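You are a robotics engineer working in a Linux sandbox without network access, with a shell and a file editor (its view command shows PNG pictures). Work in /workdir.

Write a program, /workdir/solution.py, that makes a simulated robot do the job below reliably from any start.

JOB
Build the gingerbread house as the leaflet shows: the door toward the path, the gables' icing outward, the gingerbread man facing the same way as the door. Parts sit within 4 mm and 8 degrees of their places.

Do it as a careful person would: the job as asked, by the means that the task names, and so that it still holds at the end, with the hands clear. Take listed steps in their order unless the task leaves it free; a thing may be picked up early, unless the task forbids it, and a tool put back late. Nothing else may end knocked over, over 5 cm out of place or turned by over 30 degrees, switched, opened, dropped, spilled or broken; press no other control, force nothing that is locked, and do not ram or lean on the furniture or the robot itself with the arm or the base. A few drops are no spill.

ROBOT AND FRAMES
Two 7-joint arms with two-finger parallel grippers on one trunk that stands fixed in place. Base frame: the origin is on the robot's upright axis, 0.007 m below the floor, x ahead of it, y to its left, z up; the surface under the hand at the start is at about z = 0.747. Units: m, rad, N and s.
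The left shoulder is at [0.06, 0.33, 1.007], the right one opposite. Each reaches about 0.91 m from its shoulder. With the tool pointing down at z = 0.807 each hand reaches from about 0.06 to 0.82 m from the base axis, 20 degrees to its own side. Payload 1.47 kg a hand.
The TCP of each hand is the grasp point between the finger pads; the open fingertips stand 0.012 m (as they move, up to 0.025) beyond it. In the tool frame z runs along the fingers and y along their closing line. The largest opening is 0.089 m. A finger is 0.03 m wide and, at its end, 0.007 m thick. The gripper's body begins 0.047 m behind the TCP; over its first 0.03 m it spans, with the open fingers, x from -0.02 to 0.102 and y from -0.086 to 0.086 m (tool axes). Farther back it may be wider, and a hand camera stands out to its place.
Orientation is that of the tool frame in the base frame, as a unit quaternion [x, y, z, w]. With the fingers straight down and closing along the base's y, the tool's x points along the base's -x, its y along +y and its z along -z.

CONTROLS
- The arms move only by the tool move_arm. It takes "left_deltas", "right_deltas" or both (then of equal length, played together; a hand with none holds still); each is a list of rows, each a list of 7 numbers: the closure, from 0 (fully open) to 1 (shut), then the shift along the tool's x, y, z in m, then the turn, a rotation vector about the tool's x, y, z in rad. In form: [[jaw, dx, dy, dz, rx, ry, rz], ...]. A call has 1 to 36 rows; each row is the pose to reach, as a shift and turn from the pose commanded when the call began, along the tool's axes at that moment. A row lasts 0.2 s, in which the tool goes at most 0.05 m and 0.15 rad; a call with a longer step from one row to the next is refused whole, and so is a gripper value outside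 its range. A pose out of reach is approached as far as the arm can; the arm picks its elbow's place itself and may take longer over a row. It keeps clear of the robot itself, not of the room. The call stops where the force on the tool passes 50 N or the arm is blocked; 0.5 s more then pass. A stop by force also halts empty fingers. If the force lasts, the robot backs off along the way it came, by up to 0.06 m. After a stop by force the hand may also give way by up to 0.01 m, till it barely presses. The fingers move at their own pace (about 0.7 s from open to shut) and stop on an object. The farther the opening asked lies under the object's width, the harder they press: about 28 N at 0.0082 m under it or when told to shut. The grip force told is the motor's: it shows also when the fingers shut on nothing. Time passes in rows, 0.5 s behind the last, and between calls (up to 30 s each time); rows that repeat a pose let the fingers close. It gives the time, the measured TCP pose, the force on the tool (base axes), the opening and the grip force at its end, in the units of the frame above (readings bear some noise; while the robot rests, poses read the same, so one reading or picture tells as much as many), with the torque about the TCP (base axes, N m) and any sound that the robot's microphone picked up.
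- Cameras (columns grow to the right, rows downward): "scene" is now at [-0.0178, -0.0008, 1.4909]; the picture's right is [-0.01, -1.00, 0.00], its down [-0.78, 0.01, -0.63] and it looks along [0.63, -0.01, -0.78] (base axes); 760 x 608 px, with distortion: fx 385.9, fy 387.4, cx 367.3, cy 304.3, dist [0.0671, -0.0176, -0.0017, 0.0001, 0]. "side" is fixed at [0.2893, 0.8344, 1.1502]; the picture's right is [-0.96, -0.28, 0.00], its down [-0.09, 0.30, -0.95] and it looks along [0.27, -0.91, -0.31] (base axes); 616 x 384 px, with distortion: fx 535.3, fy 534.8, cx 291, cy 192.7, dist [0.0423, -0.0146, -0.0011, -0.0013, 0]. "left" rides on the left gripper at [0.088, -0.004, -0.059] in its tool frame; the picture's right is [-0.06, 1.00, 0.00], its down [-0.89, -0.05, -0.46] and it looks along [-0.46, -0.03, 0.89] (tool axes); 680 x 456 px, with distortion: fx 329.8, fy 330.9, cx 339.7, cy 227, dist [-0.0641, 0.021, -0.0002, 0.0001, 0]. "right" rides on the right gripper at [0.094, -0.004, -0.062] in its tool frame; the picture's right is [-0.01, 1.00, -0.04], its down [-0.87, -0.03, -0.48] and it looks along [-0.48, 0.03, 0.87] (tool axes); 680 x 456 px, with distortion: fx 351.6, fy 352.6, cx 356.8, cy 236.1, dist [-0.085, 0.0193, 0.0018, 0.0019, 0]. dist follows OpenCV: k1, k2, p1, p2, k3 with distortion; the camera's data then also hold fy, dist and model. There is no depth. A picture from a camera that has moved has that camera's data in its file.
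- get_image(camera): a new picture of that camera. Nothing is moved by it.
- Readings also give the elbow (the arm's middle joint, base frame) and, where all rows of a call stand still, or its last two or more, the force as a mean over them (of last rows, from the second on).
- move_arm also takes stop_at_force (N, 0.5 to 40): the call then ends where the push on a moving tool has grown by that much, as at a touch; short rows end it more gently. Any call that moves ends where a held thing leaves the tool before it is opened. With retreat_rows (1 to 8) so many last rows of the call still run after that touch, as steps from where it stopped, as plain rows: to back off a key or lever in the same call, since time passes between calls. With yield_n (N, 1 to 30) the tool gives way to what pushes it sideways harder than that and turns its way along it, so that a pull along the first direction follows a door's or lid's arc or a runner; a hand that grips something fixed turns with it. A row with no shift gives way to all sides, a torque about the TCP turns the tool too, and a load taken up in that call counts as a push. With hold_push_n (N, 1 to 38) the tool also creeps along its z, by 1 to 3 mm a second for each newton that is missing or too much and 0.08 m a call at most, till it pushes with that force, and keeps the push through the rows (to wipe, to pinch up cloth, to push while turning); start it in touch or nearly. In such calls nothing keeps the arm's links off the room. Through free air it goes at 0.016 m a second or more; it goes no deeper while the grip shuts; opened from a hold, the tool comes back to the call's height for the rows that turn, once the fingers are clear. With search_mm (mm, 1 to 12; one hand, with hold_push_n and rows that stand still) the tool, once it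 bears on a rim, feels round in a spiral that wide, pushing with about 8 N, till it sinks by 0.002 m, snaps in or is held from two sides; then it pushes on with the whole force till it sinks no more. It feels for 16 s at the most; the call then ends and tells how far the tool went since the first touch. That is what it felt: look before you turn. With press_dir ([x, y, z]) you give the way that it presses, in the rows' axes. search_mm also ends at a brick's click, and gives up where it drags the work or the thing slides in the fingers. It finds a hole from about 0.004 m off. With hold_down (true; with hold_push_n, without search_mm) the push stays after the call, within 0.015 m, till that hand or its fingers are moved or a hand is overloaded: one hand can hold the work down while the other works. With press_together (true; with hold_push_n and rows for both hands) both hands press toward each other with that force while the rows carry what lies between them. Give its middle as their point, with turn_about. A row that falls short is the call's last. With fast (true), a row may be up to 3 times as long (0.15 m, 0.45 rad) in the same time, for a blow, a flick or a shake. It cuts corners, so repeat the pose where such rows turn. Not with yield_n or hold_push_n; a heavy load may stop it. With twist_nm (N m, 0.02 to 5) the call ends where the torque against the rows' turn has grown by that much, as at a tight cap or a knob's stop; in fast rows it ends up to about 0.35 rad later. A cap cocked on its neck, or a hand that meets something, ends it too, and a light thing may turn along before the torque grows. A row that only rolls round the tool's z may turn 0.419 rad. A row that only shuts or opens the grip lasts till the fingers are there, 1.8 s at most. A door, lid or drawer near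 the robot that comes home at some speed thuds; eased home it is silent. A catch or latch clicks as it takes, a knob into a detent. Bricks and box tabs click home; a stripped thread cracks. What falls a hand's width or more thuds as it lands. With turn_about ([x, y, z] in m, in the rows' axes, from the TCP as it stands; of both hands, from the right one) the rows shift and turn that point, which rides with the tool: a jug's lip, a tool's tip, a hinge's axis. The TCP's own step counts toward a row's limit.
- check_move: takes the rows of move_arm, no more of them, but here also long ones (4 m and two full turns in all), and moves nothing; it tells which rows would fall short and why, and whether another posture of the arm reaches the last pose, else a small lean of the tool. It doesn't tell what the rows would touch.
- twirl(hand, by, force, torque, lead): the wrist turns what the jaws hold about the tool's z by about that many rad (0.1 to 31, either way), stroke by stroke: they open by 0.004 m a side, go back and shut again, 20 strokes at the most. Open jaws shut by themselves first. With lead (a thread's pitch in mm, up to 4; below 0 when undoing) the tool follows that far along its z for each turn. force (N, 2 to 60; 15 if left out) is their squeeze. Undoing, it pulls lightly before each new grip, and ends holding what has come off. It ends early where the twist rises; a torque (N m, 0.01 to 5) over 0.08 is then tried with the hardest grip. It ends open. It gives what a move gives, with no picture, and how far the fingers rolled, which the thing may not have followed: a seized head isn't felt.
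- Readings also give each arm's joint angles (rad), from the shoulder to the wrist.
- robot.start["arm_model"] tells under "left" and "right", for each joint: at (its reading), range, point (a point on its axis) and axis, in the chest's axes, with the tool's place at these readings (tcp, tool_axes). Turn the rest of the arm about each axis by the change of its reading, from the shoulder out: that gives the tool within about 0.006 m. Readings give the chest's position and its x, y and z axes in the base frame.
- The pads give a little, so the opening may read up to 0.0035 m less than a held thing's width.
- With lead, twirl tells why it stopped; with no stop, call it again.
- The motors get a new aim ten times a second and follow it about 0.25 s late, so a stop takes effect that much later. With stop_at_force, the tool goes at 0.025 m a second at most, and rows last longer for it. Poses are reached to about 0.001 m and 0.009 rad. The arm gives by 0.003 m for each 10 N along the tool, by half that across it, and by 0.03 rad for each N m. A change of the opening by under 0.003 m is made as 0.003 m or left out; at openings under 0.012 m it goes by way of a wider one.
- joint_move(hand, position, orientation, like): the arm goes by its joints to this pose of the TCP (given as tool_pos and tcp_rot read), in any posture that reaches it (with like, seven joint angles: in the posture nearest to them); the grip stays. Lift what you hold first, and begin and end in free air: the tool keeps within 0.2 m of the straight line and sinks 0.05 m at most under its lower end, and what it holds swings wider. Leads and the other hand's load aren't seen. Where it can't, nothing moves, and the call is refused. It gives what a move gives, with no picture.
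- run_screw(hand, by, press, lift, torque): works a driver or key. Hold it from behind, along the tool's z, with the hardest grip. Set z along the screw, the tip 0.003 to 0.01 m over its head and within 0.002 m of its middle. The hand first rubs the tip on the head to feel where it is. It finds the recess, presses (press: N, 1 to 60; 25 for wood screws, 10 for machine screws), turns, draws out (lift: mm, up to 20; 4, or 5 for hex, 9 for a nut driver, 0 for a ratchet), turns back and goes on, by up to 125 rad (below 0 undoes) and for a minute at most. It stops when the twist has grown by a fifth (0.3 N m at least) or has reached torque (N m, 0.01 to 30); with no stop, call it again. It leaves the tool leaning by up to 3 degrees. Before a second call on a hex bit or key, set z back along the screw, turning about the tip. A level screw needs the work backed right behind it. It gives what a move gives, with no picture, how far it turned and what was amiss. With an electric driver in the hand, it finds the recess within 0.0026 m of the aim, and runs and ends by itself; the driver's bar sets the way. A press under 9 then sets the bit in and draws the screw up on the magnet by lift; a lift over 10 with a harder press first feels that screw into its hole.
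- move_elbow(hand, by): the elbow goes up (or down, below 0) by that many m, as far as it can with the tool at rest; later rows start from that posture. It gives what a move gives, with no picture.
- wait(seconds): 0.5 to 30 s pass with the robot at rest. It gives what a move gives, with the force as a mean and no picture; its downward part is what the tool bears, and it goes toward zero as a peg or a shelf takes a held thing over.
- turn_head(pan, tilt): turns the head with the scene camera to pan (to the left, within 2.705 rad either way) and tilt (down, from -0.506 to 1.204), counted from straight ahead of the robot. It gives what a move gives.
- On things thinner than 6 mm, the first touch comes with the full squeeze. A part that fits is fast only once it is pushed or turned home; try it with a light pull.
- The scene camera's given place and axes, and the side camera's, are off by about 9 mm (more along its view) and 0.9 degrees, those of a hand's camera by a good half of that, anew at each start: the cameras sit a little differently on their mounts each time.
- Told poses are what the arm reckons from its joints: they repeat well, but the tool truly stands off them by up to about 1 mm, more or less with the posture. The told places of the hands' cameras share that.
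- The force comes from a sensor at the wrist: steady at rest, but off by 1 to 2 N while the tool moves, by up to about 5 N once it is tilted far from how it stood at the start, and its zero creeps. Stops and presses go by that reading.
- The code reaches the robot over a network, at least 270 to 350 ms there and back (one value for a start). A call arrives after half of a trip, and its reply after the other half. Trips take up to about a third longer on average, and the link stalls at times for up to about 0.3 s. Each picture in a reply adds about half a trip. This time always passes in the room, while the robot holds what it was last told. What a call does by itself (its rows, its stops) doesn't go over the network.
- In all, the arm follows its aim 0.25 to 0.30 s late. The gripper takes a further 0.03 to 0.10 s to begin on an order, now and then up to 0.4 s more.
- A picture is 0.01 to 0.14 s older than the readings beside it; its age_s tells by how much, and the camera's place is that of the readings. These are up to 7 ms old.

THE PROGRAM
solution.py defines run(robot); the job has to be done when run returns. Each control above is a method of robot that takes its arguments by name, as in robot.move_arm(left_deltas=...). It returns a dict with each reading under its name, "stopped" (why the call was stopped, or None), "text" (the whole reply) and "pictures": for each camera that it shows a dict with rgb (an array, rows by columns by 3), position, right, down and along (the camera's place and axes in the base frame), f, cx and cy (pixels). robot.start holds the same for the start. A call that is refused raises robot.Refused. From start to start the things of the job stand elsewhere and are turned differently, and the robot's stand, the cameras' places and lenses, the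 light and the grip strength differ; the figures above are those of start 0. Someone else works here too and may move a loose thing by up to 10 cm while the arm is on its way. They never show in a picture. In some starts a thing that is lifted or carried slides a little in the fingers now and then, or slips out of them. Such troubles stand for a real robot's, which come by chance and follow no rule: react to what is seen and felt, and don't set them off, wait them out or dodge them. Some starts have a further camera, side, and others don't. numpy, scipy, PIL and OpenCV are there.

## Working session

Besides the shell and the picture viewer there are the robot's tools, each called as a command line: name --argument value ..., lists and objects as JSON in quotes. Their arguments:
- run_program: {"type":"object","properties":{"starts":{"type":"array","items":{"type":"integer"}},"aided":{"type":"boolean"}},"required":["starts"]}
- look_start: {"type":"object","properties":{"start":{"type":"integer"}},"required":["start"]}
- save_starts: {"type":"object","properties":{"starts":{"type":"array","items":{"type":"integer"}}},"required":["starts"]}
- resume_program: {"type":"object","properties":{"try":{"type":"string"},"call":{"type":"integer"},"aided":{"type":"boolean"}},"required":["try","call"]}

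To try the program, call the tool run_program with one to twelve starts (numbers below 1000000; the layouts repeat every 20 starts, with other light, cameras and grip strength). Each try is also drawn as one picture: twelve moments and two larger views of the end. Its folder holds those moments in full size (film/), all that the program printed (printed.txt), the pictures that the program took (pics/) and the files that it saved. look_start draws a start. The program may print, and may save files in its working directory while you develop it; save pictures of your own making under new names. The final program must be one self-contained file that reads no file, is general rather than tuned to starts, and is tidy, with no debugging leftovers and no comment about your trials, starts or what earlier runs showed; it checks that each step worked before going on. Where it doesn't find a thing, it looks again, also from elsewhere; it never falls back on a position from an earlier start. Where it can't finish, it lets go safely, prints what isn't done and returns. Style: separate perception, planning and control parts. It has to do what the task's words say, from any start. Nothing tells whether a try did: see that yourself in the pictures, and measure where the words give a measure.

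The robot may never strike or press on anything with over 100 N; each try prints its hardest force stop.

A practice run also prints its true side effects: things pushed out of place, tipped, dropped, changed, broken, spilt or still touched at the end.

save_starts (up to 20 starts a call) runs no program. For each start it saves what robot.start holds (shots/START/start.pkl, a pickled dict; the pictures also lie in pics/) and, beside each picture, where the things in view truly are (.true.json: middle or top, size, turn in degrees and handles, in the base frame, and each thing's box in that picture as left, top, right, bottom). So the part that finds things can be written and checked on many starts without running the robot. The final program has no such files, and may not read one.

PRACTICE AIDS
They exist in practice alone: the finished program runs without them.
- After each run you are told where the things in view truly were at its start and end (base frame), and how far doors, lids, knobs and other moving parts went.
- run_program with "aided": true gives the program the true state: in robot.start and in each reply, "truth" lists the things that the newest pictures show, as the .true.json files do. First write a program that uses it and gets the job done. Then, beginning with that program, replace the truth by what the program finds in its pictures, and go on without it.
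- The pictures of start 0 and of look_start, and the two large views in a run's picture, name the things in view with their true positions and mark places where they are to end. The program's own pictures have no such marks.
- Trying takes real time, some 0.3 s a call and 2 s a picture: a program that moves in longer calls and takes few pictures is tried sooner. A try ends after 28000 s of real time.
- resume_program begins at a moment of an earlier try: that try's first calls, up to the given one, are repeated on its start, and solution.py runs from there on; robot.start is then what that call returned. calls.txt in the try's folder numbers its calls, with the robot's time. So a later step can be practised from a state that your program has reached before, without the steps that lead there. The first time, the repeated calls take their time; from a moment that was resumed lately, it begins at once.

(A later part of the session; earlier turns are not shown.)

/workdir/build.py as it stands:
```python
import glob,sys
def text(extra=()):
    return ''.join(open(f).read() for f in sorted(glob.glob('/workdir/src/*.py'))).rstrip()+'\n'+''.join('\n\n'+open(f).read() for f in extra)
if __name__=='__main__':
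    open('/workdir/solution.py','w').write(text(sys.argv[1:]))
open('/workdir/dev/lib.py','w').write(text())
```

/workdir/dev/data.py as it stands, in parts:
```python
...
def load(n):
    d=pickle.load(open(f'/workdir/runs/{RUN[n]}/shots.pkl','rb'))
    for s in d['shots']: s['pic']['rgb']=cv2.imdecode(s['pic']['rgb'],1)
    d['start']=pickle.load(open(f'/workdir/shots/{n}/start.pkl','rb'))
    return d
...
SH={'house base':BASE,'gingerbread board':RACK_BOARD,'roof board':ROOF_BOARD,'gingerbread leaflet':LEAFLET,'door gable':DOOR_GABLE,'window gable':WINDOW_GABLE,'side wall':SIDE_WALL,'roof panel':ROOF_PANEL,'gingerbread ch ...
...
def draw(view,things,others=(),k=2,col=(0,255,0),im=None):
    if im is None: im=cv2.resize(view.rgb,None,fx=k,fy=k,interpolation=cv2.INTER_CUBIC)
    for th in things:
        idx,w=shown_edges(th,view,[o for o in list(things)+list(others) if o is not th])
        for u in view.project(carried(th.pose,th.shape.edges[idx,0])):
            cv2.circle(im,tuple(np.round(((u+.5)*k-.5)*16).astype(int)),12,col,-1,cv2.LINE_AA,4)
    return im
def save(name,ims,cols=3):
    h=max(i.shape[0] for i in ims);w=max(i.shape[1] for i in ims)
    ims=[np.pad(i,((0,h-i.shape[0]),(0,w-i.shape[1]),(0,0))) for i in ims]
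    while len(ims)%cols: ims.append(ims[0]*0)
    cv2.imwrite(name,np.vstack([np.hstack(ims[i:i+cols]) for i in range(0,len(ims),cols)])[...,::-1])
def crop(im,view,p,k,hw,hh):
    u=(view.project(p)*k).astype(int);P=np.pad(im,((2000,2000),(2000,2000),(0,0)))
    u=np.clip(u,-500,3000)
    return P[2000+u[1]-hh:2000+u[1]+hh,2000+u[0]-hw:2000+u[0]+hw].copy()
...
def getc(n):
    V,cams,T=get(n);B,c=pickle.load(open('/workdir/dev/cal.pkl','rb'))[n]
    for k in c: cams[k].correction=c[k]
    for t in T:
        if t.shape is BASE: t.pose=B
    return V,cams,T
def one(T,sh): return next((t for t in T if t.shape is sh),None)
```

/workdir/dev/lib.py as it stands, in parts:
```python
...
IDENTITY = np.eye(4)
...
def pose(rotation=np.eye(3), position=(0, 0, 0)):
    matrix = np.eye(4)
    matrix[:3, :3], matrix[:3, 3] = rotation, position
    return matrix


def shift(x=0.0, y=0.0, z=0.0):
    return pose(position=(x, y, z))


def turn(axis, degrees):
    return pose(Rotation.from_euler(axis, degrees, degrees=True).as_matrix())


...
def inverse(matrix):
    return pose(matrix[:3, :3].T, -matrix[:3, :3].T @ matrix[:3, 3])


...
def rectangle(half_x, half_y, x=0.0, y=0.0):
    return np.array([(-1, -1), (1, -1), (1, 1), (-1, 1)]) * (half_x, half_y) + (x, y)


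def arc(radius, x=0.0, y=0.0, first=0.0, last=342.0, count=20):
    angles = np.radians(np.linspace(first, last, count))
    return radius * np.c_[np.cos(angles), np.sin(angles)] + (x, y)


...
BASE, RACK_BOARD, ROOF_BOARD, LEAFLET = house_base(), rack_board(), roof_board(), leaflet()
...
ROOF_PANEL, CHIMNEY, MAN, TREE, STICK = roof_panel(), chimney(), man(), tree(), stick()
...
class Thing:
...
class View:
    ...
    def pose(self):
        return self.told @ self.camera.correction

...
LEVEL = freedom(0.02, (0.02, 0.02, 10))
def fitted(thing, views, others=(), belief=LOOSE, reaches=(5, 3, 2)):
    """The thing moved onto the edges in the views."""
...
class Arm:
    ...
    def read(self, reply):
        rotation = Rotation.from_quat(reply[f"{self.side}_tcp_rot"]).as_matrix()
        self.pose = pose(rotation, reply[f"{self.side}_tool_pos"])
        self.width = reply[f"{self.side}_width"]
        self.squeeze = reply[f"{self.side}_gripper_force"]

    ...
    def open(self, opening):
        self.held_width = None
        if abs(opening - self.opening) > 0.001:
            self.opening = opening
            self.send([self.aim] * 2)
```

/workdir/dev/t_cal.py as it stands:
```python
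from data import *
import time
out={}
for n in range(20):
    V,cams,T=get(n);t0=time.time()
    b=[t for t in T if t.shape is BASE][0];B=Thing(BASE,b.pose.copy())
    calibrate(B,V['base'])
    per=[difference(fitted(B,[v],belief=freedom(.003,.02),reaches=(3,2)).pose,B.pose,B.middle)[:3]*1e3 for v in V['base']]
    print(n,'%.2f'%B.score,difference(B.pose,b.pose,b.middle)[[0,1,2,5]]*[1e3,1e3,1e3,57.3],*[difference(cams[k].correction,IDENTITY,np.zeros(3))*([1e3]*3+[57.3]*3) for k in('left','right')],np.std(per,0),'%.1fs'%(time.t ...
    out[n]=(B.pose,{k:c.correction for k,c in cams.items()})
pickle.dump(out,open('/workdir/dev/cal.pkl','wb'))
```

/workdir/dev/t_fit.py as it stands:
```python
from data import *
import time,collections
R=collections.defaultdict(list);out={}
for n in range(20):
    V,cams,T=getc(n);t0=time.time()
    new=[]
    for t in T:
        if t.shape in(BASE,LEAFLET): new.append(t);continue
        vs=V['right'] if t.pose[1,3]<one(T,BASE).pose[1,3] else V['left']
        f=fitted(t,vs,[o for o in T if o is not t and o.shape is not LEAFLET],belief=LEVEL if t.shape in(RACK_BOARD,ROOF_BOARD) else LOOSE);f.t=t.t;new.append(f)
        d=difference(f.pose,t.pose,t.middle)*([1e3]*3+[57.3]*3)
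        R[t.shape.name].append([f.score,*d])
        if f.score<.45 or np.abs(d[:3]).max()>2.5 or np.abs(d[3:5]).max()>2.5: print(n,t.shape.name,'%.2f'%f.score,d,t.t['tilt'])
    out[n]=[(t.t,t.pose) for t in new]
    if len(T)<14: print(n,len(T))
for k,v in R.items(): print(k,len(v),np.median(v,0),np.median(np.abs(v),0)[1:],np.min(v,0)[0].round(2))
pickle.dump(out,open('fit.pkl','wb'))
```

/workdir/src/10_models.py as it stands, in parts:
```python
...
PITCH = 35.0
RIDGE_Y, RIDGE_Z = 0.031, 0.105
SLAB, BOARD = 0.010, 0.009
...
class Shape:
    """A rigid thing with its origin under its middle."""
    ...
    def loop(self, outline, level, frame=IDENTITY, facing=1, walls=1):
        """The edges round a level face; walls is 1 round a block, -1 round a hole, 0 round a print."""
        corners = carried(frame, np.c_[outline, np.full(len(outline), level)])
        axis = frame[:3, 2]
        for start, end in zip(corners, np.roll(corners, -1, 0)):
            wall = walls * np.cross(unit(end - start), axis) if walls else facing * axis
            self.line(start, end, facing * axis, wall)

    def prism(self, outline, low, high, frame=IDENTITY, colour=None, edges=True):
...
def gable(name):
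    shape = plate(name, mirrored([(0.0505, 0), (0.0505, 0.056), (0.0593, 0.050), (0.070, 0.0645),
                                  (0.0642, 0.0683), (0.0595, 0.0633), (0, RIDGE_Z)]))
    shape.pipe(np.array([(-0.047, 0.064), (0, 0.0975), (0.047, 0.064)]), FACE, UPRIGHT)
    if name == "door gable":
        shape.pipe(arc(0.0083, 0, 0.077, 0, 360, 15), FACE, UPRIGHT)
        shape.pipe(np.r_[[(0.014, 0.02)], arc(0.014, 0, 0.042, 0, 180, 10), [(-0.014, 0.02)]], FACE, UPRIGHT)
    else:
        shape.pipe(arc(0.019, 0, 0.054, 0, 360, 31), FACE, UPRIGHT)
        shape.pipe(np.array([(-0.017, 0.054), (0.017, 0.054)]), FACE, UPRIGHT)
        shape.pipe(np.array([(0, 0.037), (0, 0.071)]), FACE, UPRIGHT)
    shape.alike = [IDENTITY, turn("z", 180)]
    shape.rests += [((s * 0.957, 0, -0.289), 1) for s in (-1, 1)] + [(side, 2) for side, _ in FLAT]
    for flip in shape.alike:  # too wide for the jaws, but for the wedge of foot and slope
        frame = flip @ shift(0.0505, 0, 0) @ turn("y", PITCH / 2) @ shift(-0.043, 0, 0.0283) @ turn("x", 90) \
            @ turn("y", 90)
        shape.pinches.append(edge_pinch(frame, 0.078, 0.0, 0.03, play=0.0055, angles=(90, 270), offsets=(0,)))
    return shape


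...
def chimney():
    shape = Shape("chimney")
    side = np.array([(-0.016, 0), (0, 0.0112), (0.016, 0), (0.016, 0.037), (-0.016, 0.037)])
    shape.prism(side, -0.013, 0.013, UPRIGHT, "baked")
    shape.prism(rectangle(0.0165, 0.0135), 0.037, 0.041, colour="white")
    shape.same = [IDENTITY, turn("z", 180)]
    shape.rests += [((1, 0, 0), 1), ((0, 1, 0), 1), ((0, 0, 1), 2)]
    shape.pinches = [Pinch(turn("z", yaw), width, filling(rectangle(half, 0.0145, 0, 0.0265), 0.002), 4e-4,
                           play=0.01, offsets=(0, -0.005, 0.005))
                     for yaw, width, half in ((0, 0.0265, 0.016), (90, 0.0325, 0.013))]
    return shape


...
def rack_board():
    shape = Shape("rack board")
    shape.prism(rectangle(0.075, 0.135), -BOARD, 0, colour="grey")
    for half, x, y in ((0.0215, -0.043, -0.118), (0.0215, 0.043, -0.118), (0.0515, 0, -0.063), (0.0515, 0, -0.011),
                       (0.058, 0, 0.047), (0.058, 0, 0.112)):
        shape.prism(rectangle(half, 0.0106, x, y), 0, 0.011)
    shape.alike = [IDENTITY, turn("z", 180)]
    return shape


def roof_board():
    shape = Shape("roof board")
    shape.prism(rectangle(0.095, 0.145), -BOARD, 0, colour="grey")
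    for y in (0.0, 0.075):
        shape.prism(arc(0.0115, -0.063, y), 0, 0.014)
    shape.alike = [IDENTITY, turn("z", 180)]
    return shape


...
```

View /tmp/a.png

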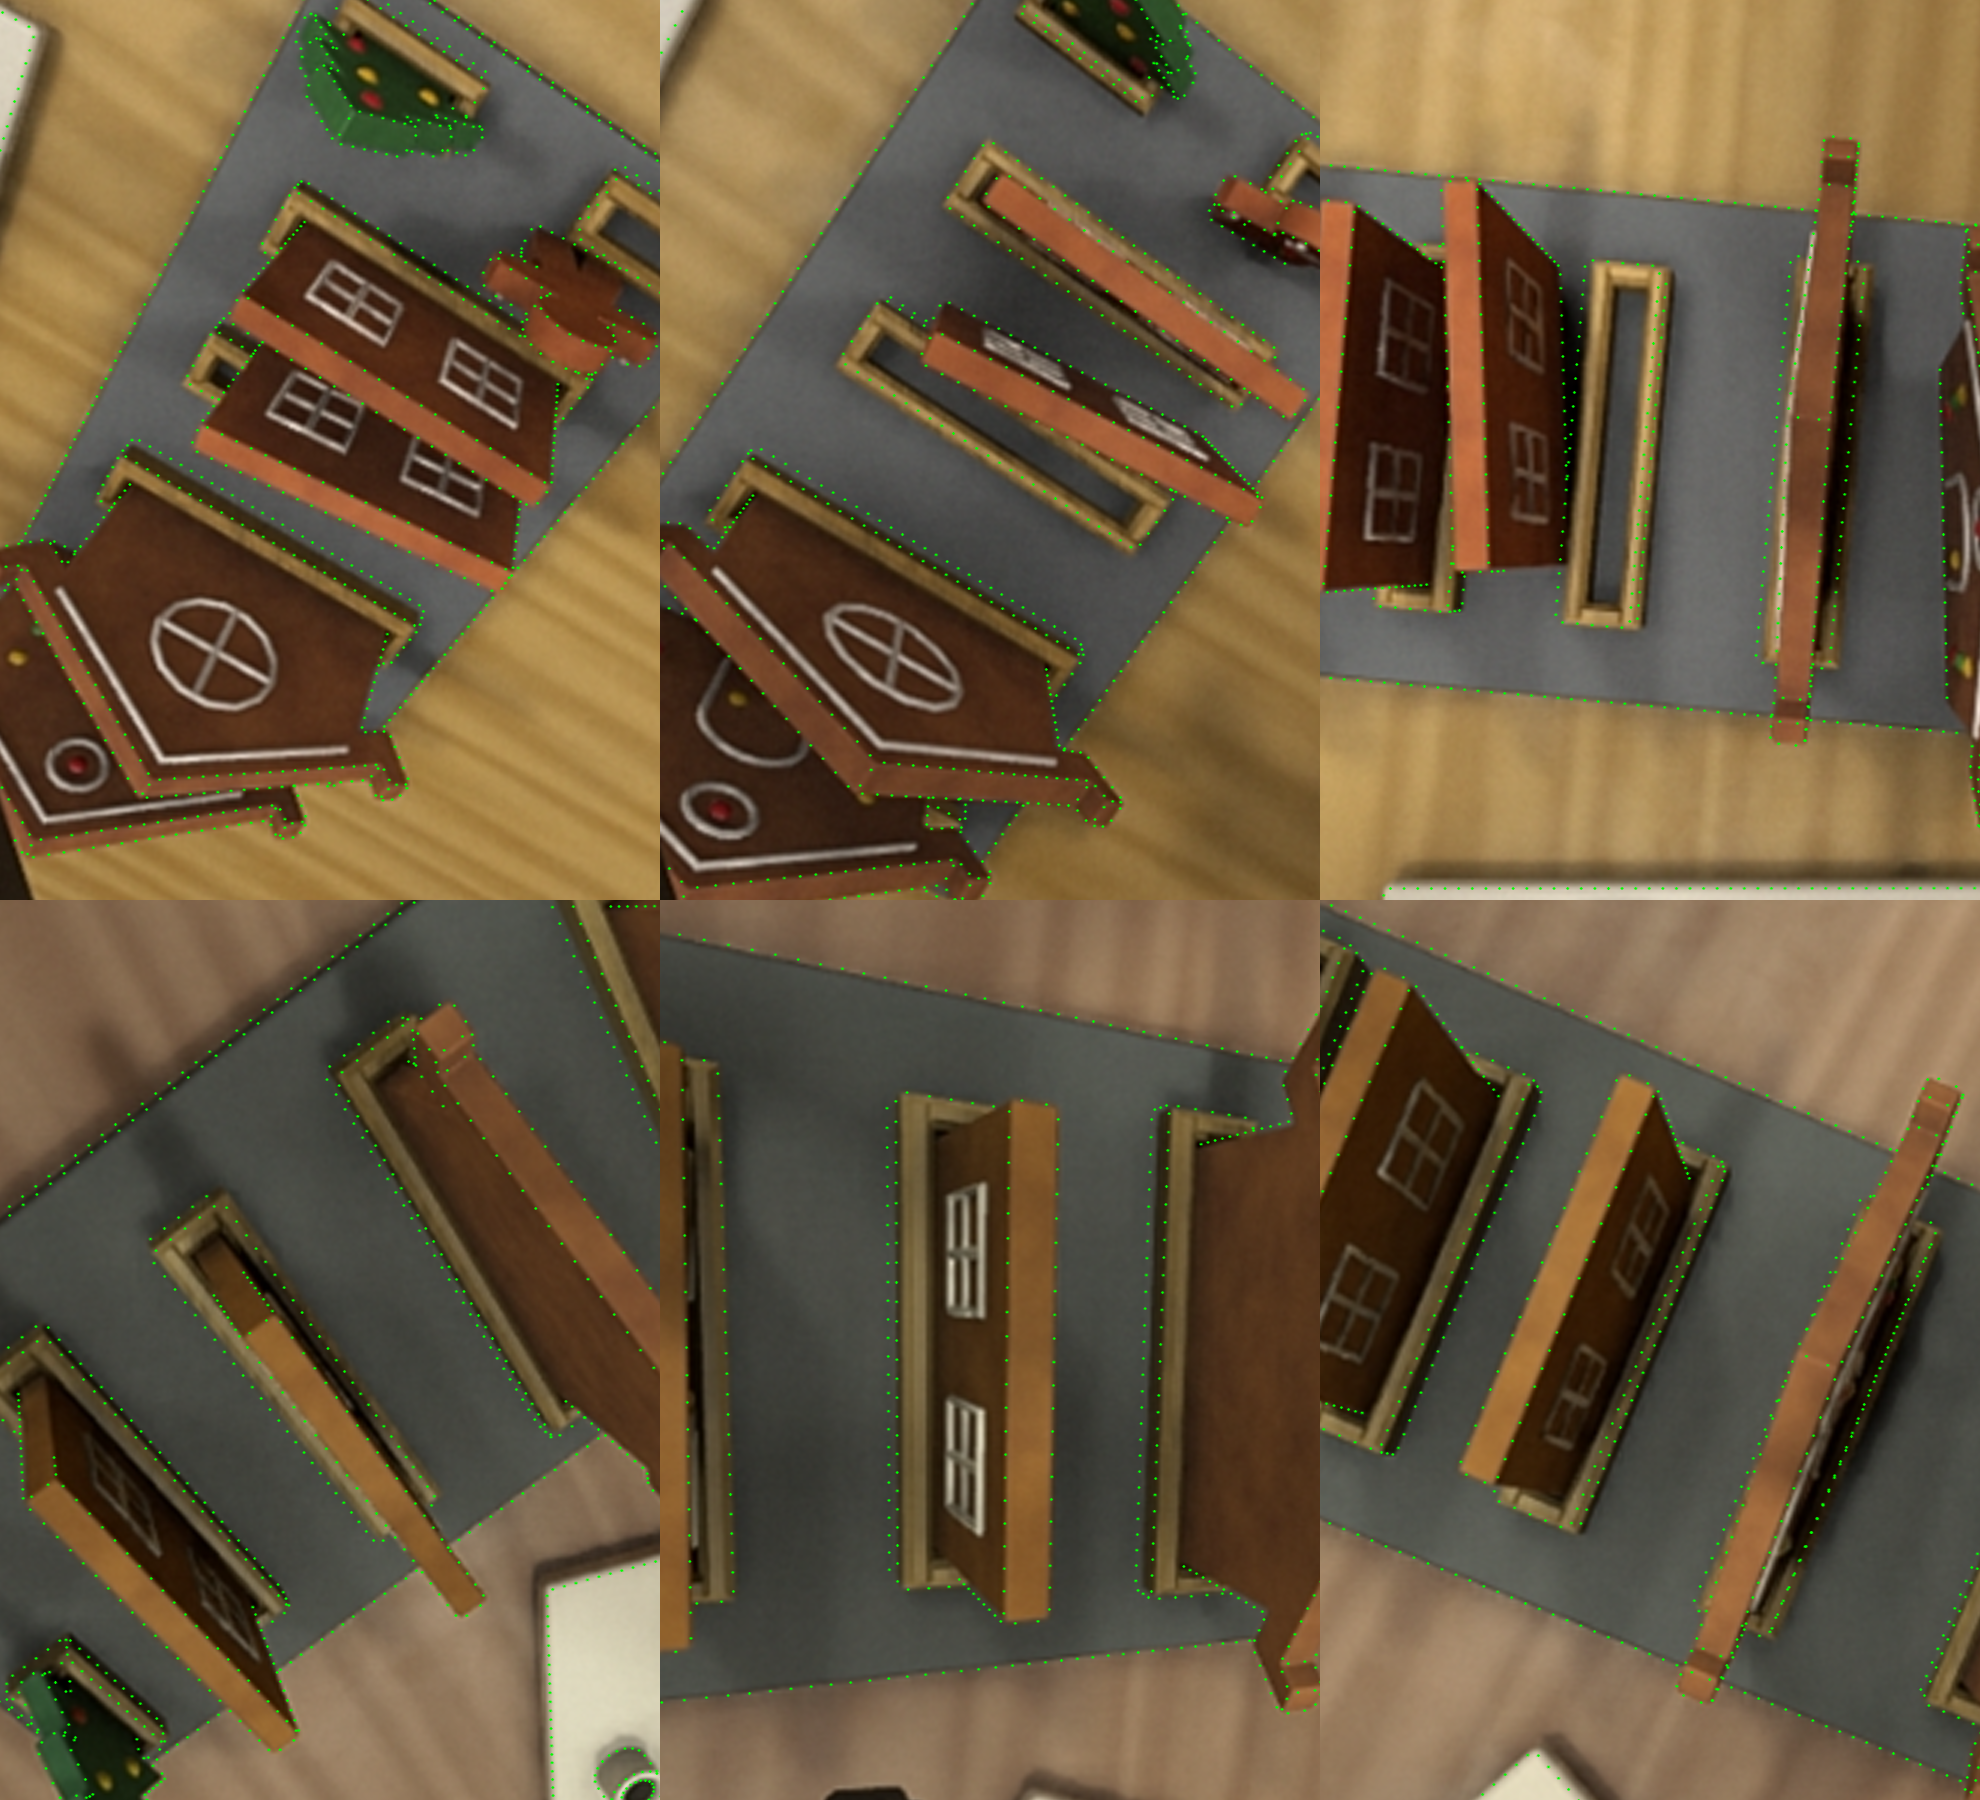

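```bash
cd /workdir && python3 - <<'E'
p='/workdir/src/10_models.py';s=open(p).read()
a=s.index("    for half, x, y in ((0.0215");b=s.index("    shape.alike = [IDENTITY, turn(\"z\", 180)]\n    return shape\n\n\ndef roof_board")
s=s[:a]+'''    for half, x, y in ((0.0206, -0.042, -0.115), (0.0206, 0.042, -0.115), (0.051, 0, -0.062), (0.051, 0, -0.008),
                       (0.0575, 0, 0.050), (0.0575, 0, 0.115)):
        shape.prism(rectangle(half, 0.0104, x, y), 0, 0.0102)
'''+s[b:]
s=s.replace("(0.016, 0.037), (-0.016, 0.037)","(0.016, 0.039), (-0.016, 0.039)").replace("0.0135), 0.037, 0.041","0.0135), 0.039, 0.041")
open(p,'w').write(s)
E
python3 build.py dev/collect.py; cd dev; python3 t_fit.py | tail -10;  python3 t_model.py "rack board" "house base" | tr -s ' ' | awk '$NF>600' | cut -c1-90
```

```text
door gable 20 [ 0.56  0.14  0.15 -0.43  0.01 -0.26 -0.11] [0.29 0.43 0.52 0.1  0.26 0.25] 0.44
window gable 20 [ 0.58  0.23  0.05 -0.43 -0.07 -0.34  0.17] [0.28 0.27 0.59 0.11 0.34 0.34] 0.43
side wall 40 [ 0.65 -0.08 -0.26 -0.33  0.    0.22  0.01] [0.35 0.54 0.6  0.07 0.32 0.23] 0.47
roof panel 40 [ 0.56 -0.08  0.39 -0.26 -0.36 -0.04  0.17] [0.3  0.57 0.53 0.39 0.29 0.31] 0.26
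chimney 20 [ 0.6  -0.21 -0.23 -0.72  0.19 -0.12  0.21] [0.5  0.51 1.   0.27 0.23 0.31] 0.2
tree 20 [ 0.4   0.3  -0.12 -0.7  -0.15 -0.22  0.24] [0.43 0.45 0.71 0.31 0.3  0.4 ] 0.31
gingerbread man 20 [ 0.48  0.22 -0.47 -0.47  0.09 -0.2   0.25] [0.4  0.57 0.59 0.15 0.31 0.51] 0.39
peppermint stick 40 [ 0.49 -0.21  0.19 -0.57 -0.26 -0.09 -0.12] [0.33 0.42 0.68 0.26 0.18 0.21] 0.36
roof board 20 [ 0.54 -0.08 -0.15 -1.3   0.    0.    0.19] [0.35 0.56 1.3  0.   0.   0.28] 0.47
rack board 20 [ 0.53  0.06  0.1  -1.41  0.    0.    0.07] [0.37 0.47 1.41 0.   0.   0.22] 0.46
house [ 0.3 -98.8 0. ] [1. 0. 0.] d [-0. -0.3 -0.5] q 0.72 n 10150
house [123.7 -1.1 0. ] [0. 1. 0.] d [ 0.2 0. -0.4] q 0.73 n 7971
house [ 0.1 98.8 0. ] [-1. 0. 0.] d [-0. 0.2 -0.4] q 0.75 n 9549
house [-123.7 -1.1 0. ] [ 0. -1. 0.] d [-0.2 -0. -0.4] q 0.75 n 7916
house [ -0. -12.3 10.6] [1. 0. 0.] d [-0. -0.7 0.8] q 0.24 n 3491
house [41.3 30.3 10.6] [0. 1. 0.] d [-0.2 -0. 0. ] q 0.63 n 4229
house [-0. 74.3 10.6] [-1. 0. 0.] d [-0. -0.6 0.7] q 0.51 n 4633
house [-41.3 30.2 10.6] [ 0. -1. 0.] d [0.3 0. 0. ] q 0.55 n 4135
house [ -0. -23.2 12.5] [1. 0. 0.] d [-0. -0.3 -0.6] q 0.31 n 4724
house [52.2 29.6 12.5] [0. 1. 0.] d [-0.3 -0. -0.2] q 0.46 n 3867
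house [-0. 85.2 12.5] [-1. 0. 0.] d [-0. -0.3 0.3] q 0.23 n 3532
house [-52.2 29.7 12.5] [ 0. -1. 0.] d [ 0.5 0. -0.2] q 0.26 n 3876
house [ -0.6 -19.4 0. ] [-1. 0. 0.] d [0. 0. 0.2] q 0.77 n 1658
house [ -0.3 -40.6 10. ] [1. 0. 0.] d [-0. 0. -0.] q 0.71 n 3419
house [-71.2 -30. 10. ] [0. 1. 0.] d [ 0.2 -0. 0. ] q 0.45 n 740
house [ -0.2 -19.4 10. ] [-1. 0. 0.] d [ 0. 0.1 -0.2] q 0.58 n 3424
house [-112.8 -30. 10. ] [ 0. -1. 0.] d [0. 0. 0.] q 0.74 n 1076
house [ 71.2 -30. 0. ] [ 0. -1. 0.] d [0. 0. 0.2] q 0.72 n 949
house [112.8 -30. 10. ] [0. 1. 0.] d [ 0. -0. -0.1] q 0.76 n 1063
house [ 71.2 -30. 10. ] [ 0. -1. 0.] d [-0.2 -0. 0.2] q 0.34 n 740
house [-71.2 -30. 0. ] [0. 1. 0.] d [-0.2 0. -0. ] q 0.75 n 944
house [ -0.5 -40.6 0. ] [1. 0. 0.] d [-0. 0.3 -0.1] q 0.64 n 1629
rack b [ 0.3 -135. -9. ] [1. 0. 0.] d [-0. 0.3 1.4] q 0.37 n 742
rack b [ -0.5 -135. 0. ] [1. 0. 0.] d [0. 0.2 0.3] q 0.62 n 2411
rack b [75. -8.9 0. ] [0. 1. 0.] d [-0. 0. 0.1] q 0.62 n 6761
rack b [-75. -3.1 0. ] [ 0. -1. 0.] d [-0. 0. 0.] q 0.61 n 6966
rack b [ -10. -125.4 10.2] [1. 0. 0.] d [ 0. -0.4 -0.1] q 0.44 n 702
rack b [ 1.6 -72.4 0. ] [1. 0. 0.] d [-0. -0.1 0.3] q 0.72 n 643
rack b [ 2.2 -72.4 10.2] [1. 0. 0.] d [-0. -0.2 -0.4] q 0.50 n 1446
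rack b [ 51. -33.9 10.2] [0. 1. 0.] d [0.5 0. 0.2] q 0.45 n 949
rack b [ 1. -51.6 10.2] [-1. 0. 0.] d [ 0. 0.1 -0.6] q 0.52 n 1887
rack b [-51. -34.2 10.2] [ 0. -1. 0.] d [-0.4 0. 0.1] q 0.39 n 829
rack b [ 1.8 2.4 10.2] [-1. 0. 0.] d [-0. 0. -0.4] q 0.54 n 1513
rack b [ 0.6 39.6 0. ] [1. 0. 0.] d [ 0. 0. -0.1] q 0.61 n 1830
rack b [ 1.4 39.6 10.2] [1. 0. 0.] d [-0. -0.1 -0.6] q 0.53 n 2010
rack b [57.5 78.4 10.2] [0. 1. 0.] d [ 0.1 -0. 0.4] q 0.58 n 762
rack b [-0. 60.4 10.2] [-1. 0. 0.] d [ 0. 0. -0.5] q 0.45 n 1279
rack b [-57.5 78.4 10.2] [ 0. -1. 0.] d [-0. 0. 0.2] q 0.56 n 776
rack b [ 9.4 -104.6 0. ] [-1. 0. 0.] d [0. 0. 0.1] q 0.64 n 1554
rack b [ 5.3 -104.6 10.2] [-1. 0. 0.] d [-0. 0.2 -0.4] q 0.58 n 1086
rack b [ 0.9 -18.4 0. ] [1. 0. 0.] d [-0. 0.4 -0.9] q 0.43 n 910
rack b [ 1.5 -18.4 10.2] [1. 0. 0.] d [ 0. -0.2 -0.2] q 0.58 n 1602
rack b [ -0. 104.6 0. ] [1. 0. 0.] d [ 0. 0.2 -0.6] q 0.53 n 1648
rack b [ -1.2 104.6 10.2] [1. 0. 0.] d [-0. -0.5 -0.3] q 0.40 n 1210
rack b [ 1.3 -51.6 0. ] [-1. 0. 0.] d [0. 0.3 0.6] q 0.65 n 1606
rack b [0.6 2.4 0. ] [-1. 0. 0.] d [-0. -0. -0.7] q 0.50 n 1242
rack b [ 1.9 125.4 10.2] [-1. 0. 0.] d [ 0. 0.3 -0.2] q 0.59 n 648
rack b [-75. -6.7 -9. ] [ 0. -1. 0.] d [ 0.5 -0. 0.3] q 0.40 n 1198
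rack b [ 2.8 135. 0. ] [-1. 0. 0.] d [-0. -0.3 0.5] q 0.51 n 1183
rack b [ -0.1 135. -9. ] [-1. 0. 0.] d [-0. -0.2 -0.5] q 0.43 n 742
rack b [75. -8.7 -9. ] [0. 1. 0.] d [-0.6 0. 0.1] q 0.30 n 1174
```

```bash
cd /workdir/dev && python3 - <<'E'
from data import *
F=pickle.load(open('fit.pkl','rb'))
ims=[];L=[]
for n in range(20):
    T=[Thing(SH[t['name']],P) for t,P in F[n]]
    L+=[((inverse(one(T,ROOF_BOARD).pose)@t.pose)[:2,3]*1e3).round().astype(int).tolist() for t in T if t.shape is STICK]
print(sorted(L,key=lambda p:p[1]))
for n,ks in((3,(0,2,4)),(12,(1,3,5))):
    V,c,T=getc(n);T=[Thing(SH[t['name']],P) for t,P in F[n]];B=one(T,ROOF_BOARD)
    for k in ks:
        v=V['right'][k];ims.append(crop(draw(v,[t for t in T if t.shape is not LEAFLET],k=2.5),v,B.middle,2.5,330,400))
save('/tmp/a.png',ims)
E
```

```text
[[58, -28], [71, -25], [61, -23], [77, -22], [78, -22], [54, -22], [58, -18], [65, -17], [46, -15], [81, -14], [45, -11], [81, -2], [62, 0], [33, 1], [78, 5], [79, 8], [77, 8], [77, 9], [48, 11], [50, 26], [66, 48], [54, 48], [76, 51], [53, 56], [69, 59], [45, 60], [83, 60], [72, 60], [78, 62], [80, 63], [44, 65], [78, 65], [80, 69], [33, 74], [63, 76], [81, 78], [36, 82], [39, 86], [45, 87], [64, 92]]
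```

View /tmp/a.png

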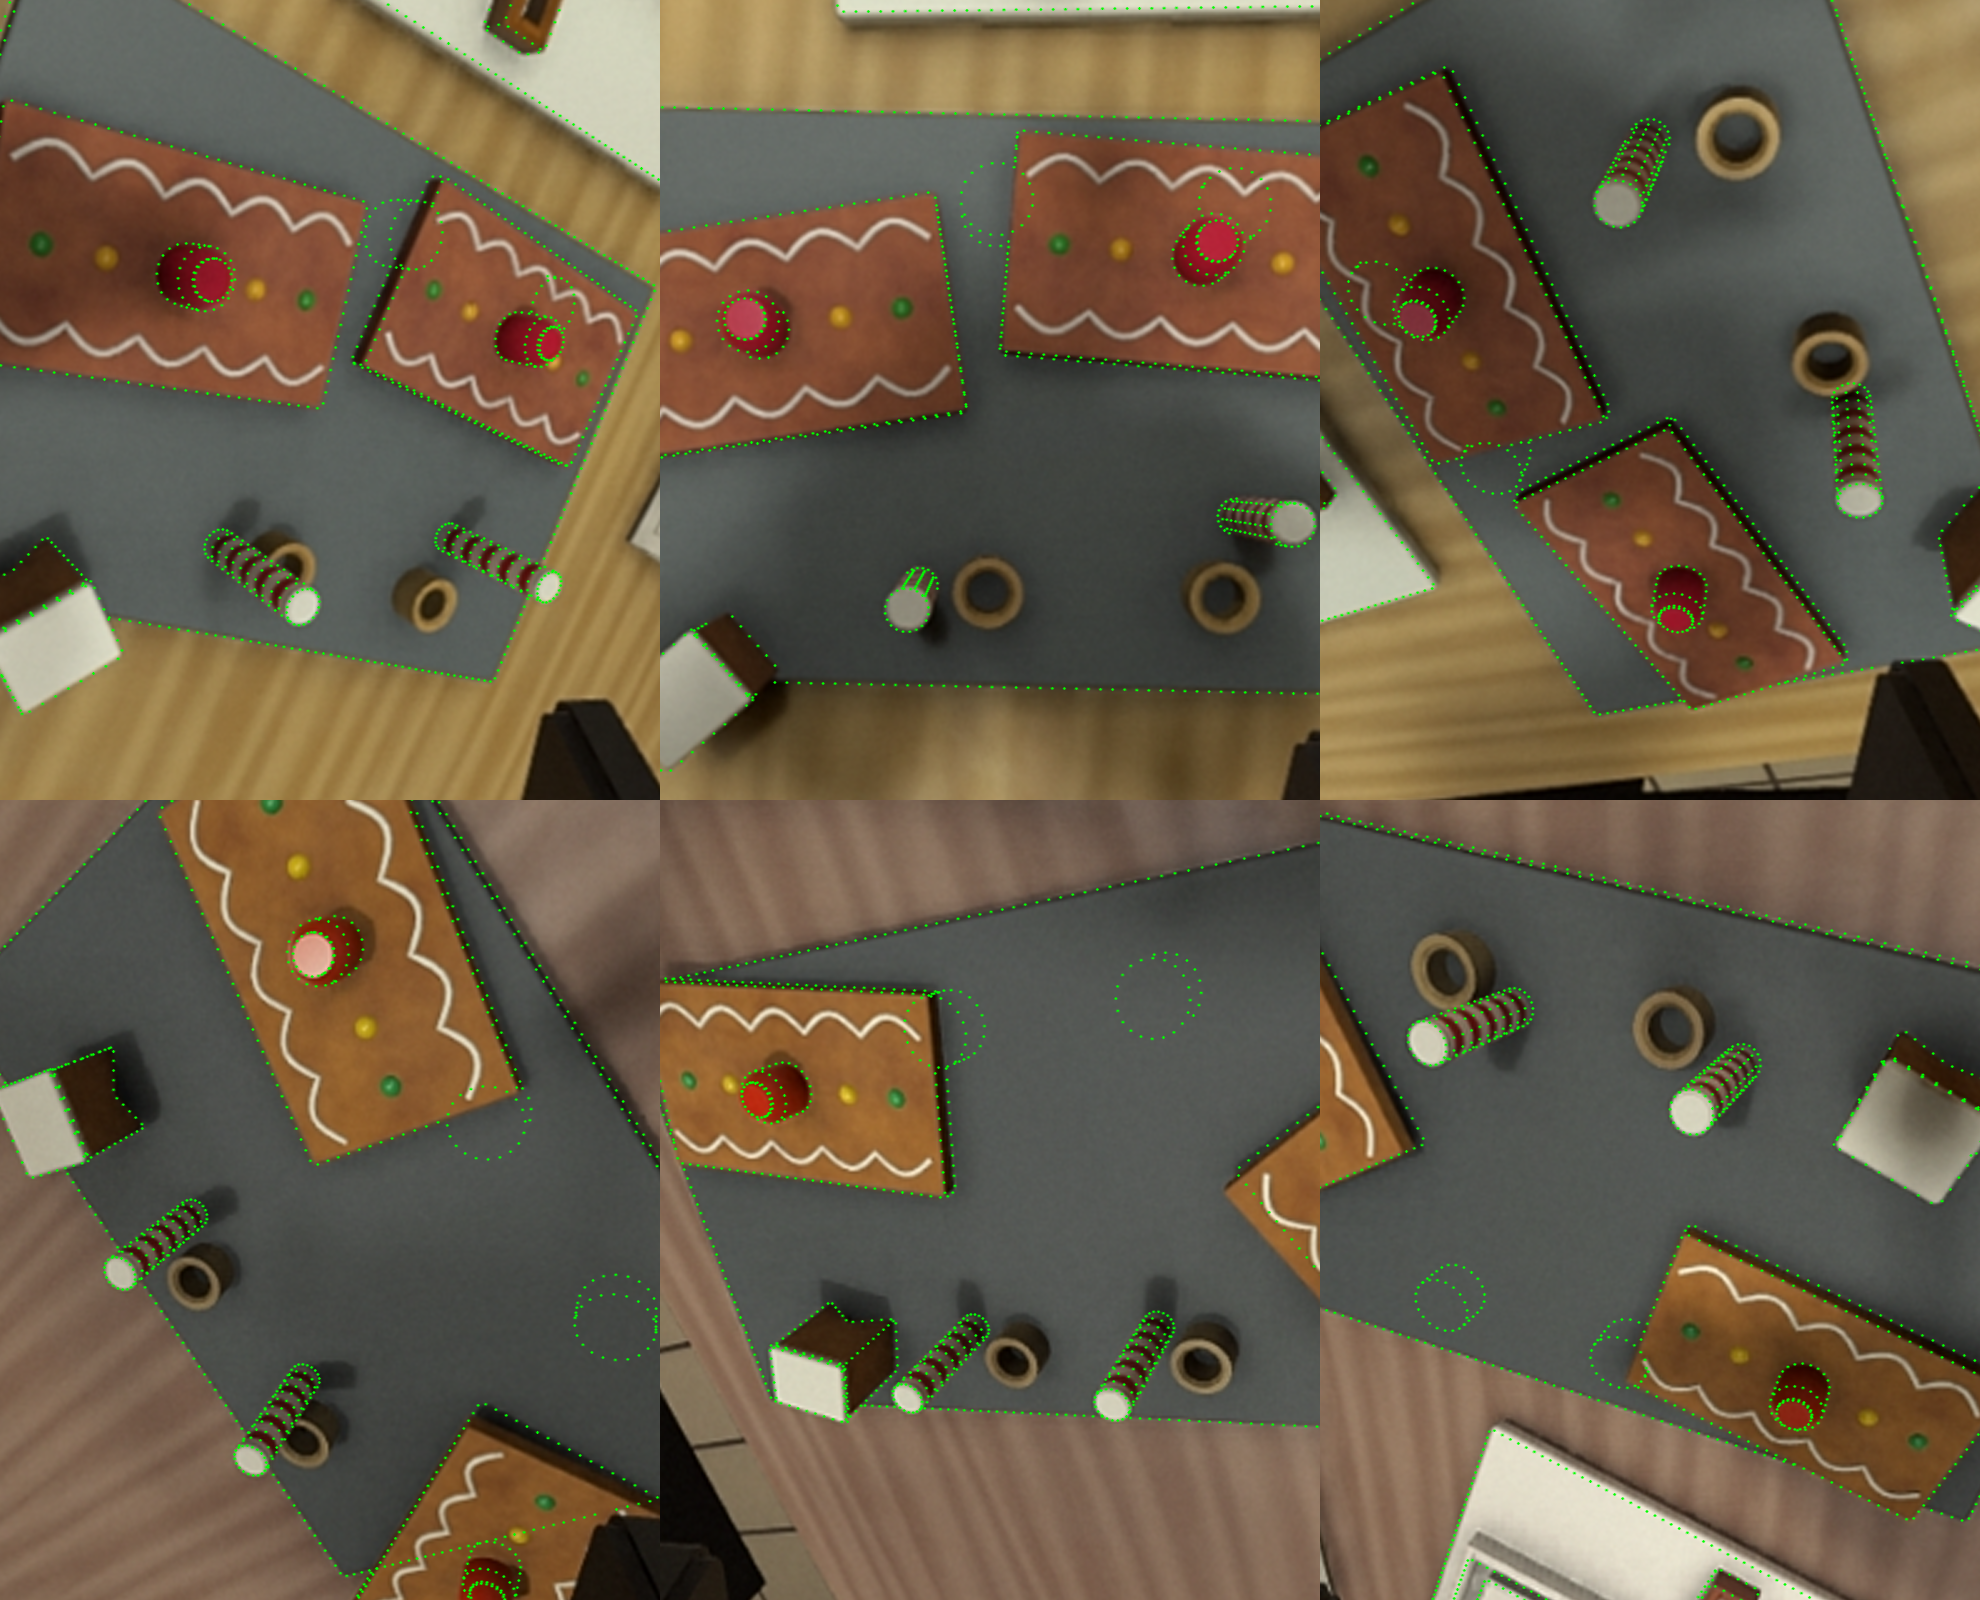

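```bash
cd /workdir && python3 - <<'E'
p='/workdir/src/10_models.py';s=open(p).read()
s=s.replace("        shape.prism(arc(0.0115, -0.063, y), 0, 0.014)\n","        shape.prism(arc(0.0107, 0.062, y), 0, 0.0135)\n        shape.loop(arc(0.0068, 0.062, y), 0.0135, walls=-1)\n")
s=s.replace("RIDGE_Y, RIDGE_Z = 0.031,","RIDGE_Y, RIDGE_Z = 0.030,")
open(p,'w').write(s)
E
python3 build.py dev/collect.py; cd dev; python3 t_cal.py | cut -c1-40 | head -20 | tr -s ' ' | tr '\n' ';'; python3 t_fit.py | tail -10;  python3 t_model.py "house base" | tr -s ' ' | awk '$NF>3000' | cut -c1-90; python3 - <<'E'
from data import *
F=pickle.load(open('fit.pkl','rb'))
# ring centres and leaflet
R=Shape('r');R.prism(arc(.0107),0,.0135);R.loop(arc(.0068),.0135,walls=-1)
for n in range(0,20,3):
    V,c,T=getc(n);T=[Thing(SH[t['name']],P) for t,P in F[n]];B=one(T,ROOF_BOARD)
    for y in(0,.075):
        f=fitted(Thing(R,B.pose@shift(.062,y)),V['right'],[t for t in T if t is not B and t.shape is not LEAFLET],belief=LEVEL)
        print((inverse(B.pose)@f.pose)[:3,3]*1e3,round(f.score,2),end=' ')
    print()
E
```

```text
0 0.67 [ 0.22 -0.53 0.05 -0.25] [ 5.19;1 0.62 [-0.15 -0.52 -0.67 0.42] [-2.42 ;2 0.66 [ 0.45 -0.2 -0.92 0.31] [-7.25 ;3 0.66 [-0.23 0.65 -0.51 0.45] [-3.09 ;4 0.64 [-1.6 -0.19 -0.46 0.48] [-3.49 ;5 0.66 [ 0.06 0.15 -0.82 -0.12] [-0.12 ;6 0.59 [-0.73 -0.86 0.95 -0.24] [ 0.96 ;7 0.58 [-0.99 -0.19 0.01 0.4 ] [ 0.77 ;8 0.64 [-0.28 0.43 -0.44 0.36] [-2.52 ;9 0.62 [ 0.47 -0.89 -0.92 0.23] [-3.45 ;10 0.62 [-0.7 -0.15 -0.72 -0.43] [-4.97;11 0.55 [-0.7 0.73 0.52 -0.43] [-1.64;12 0.69 [-0.34 0.01 0.09 0.62] [ 0.83;13 0.63 [-0.2 -0.21 -0.28 -0.05] [-3.82;14 0.54 [ 0.21 -0.69 0.61 0.46] [ 2.94;15 0.53 [-0.44 -0.76 1.2 0.4 ] [ 4.61;16 0.64 [-0.02 -0.19 -0.29 0.55] [ 7.42;17 0.56 [ 0.72 -1.14 -1.25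 0.22] [-1.78;18 0.59 [-0.25 0.69 -0.5 0.14] [ 4.73;19 0.55 [-0.14 1.07 -0.77 0.02] [ 2.36;door gable 20 [ 0.55  0.13  0.1  -0.47 -0.02 -0.26 -0.1 ] [0.27 0.4  0.52 0.13 0.26 0.23] 0.43
window gable 20 [ 0.57  0.17  0.07 -0.55 -0.07 -0.4   0.18] [0.28 0.29 0.65 0.12 0.4  0.33] 0.45
side wall 40 [ 0.65 -0.13 -0.18 -0.41  0.    0.23  0.03] [0.34 0.45 0.55 0.08 0.35 0.22] 0.5
roof panel 40 [ 0.56 -0.1   0.4  -0.34 -0.42 -0.03  0.17] [0.34 0.57 0.53 0.45 0.31 0.25] 0.25
chimney 20 [ 0.6  -0.18 -0.19 -0.77  0.19 -0.14  0.19] [0.45 0.48 1.05 0.25 0.24 0.35] 0.19
tree 20 [ 0.41  0.42 -0.08 -0.72 -0.14 -0.18  0.27] [0.45 0.4  0.72 0.24 0.26 0.45] 0.33
gingerbread man 20 [ 0.48  0.32 -0.48 -0.55  0.03 -0.08  0.22] [0.48 0.65 0.59 0.19 0.29 0.44] 0.4
peppermint stick 40 [ 0.5  -0.2   0.23 -0.68 -0.25 -0.1  -0.12] [0.35 0.48 0.71 0.25 0.17 0.21] 0.43
roof board 20 [ 0.59 -0.11 -0.11 -1.35 -0.    0.    0.16] [0.37 0.53 1.35 0.   0.   0.25] 0.52
rack board 20 [ 0.53  0.09  0.11 -1.52  0.    0.    0.01] [0.37 0.45 1.52 0.   0.   0.21] 0.47
house [ 0.3 -98.8 0. ] [1. 0. 0.] d [-0. -0.3 -0.5] q 0.73 n 10150
house [123.7 -1.1 0. ] [0. 1. 0.] d [ 0.2 0. -0.4] q 0.73 n 7969
house [ 0.2 98.8 0. ] [-1. 0. 0.] d [ 0. 0.1 -0.3] q 0.75 n 9796
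house [-123.7 -1.1 0. ] [ 0. -1. 0.] d [-0.2 0. -0.4] q 0.75 n 7918
house [ -0. -13.3 10.6] [1. 0. 0.] d [-0. -0.3 -0.4] q 0.51 n 3490
house [41.3 29.3 10.6] [0. 1. 0.] d [-0.2 0. 0. ] q 0.63 n 4234
house [-0. 73.3 10.6] [-1. 0. 0.] d [ 0. -0.1 1. ] q 0.54 n 4632
house [-41.3 29.3 10.6] [ 0. -1. 0.] d [ 0.3 -0. 0.1] q 0.54 n 4140
house [ -0. -24.2 12.5] [1. 0. 0.] d [ 0. -0.2 -0.7] q 0.48 n 4723
house [52.2 28.7 12.5] [0. 1. 0.] d [-0.3 0. -0.2] q 0.45 n 3862
house [-0.1 84.2 12.5] [-1. 0. 0.] d [ 0. -0.1 -0.9] q 0.26 n 3538
house [-52.2 28.7 12.5] [ 0. -1. 0.] d [ 0.5 -0. -0.2] q 0.26 n 3871
house [ -0.3 -40.6 10. ] [1. 0. 0.] d [-0. 0. 0.] q 0.72 n 3419
house [ -0.2 -19.4 10. ] [-1. 0. 0.] d [ 0. 0.1 -0.1] q 0.58 n 3424
[61.69 -0.28  0.92] 0.59 [61.52 74.8   1.11] 0.52 
[61.94 -0.24  0.69] 0.61 [62.05 74.66  0.59] 0.59 
[61.81 -0.09  0.53] 0.51 [61.73 75.08  0.43] 0.49 
[61.89 -0.09  0.86] 0.56 [61.52 74.85  1.24] 0.52 
[61.9  -0.28  0.78] 0.59 [61.78 74.86  0.5 ] 0.54 
[62.09 -0.11  0.44] 0.56 [62.01 74.97  0.19] 0.59 
[61.88 -0.08  0.66] 0.55 [61.95 74.8   0.47] 0.5 
```

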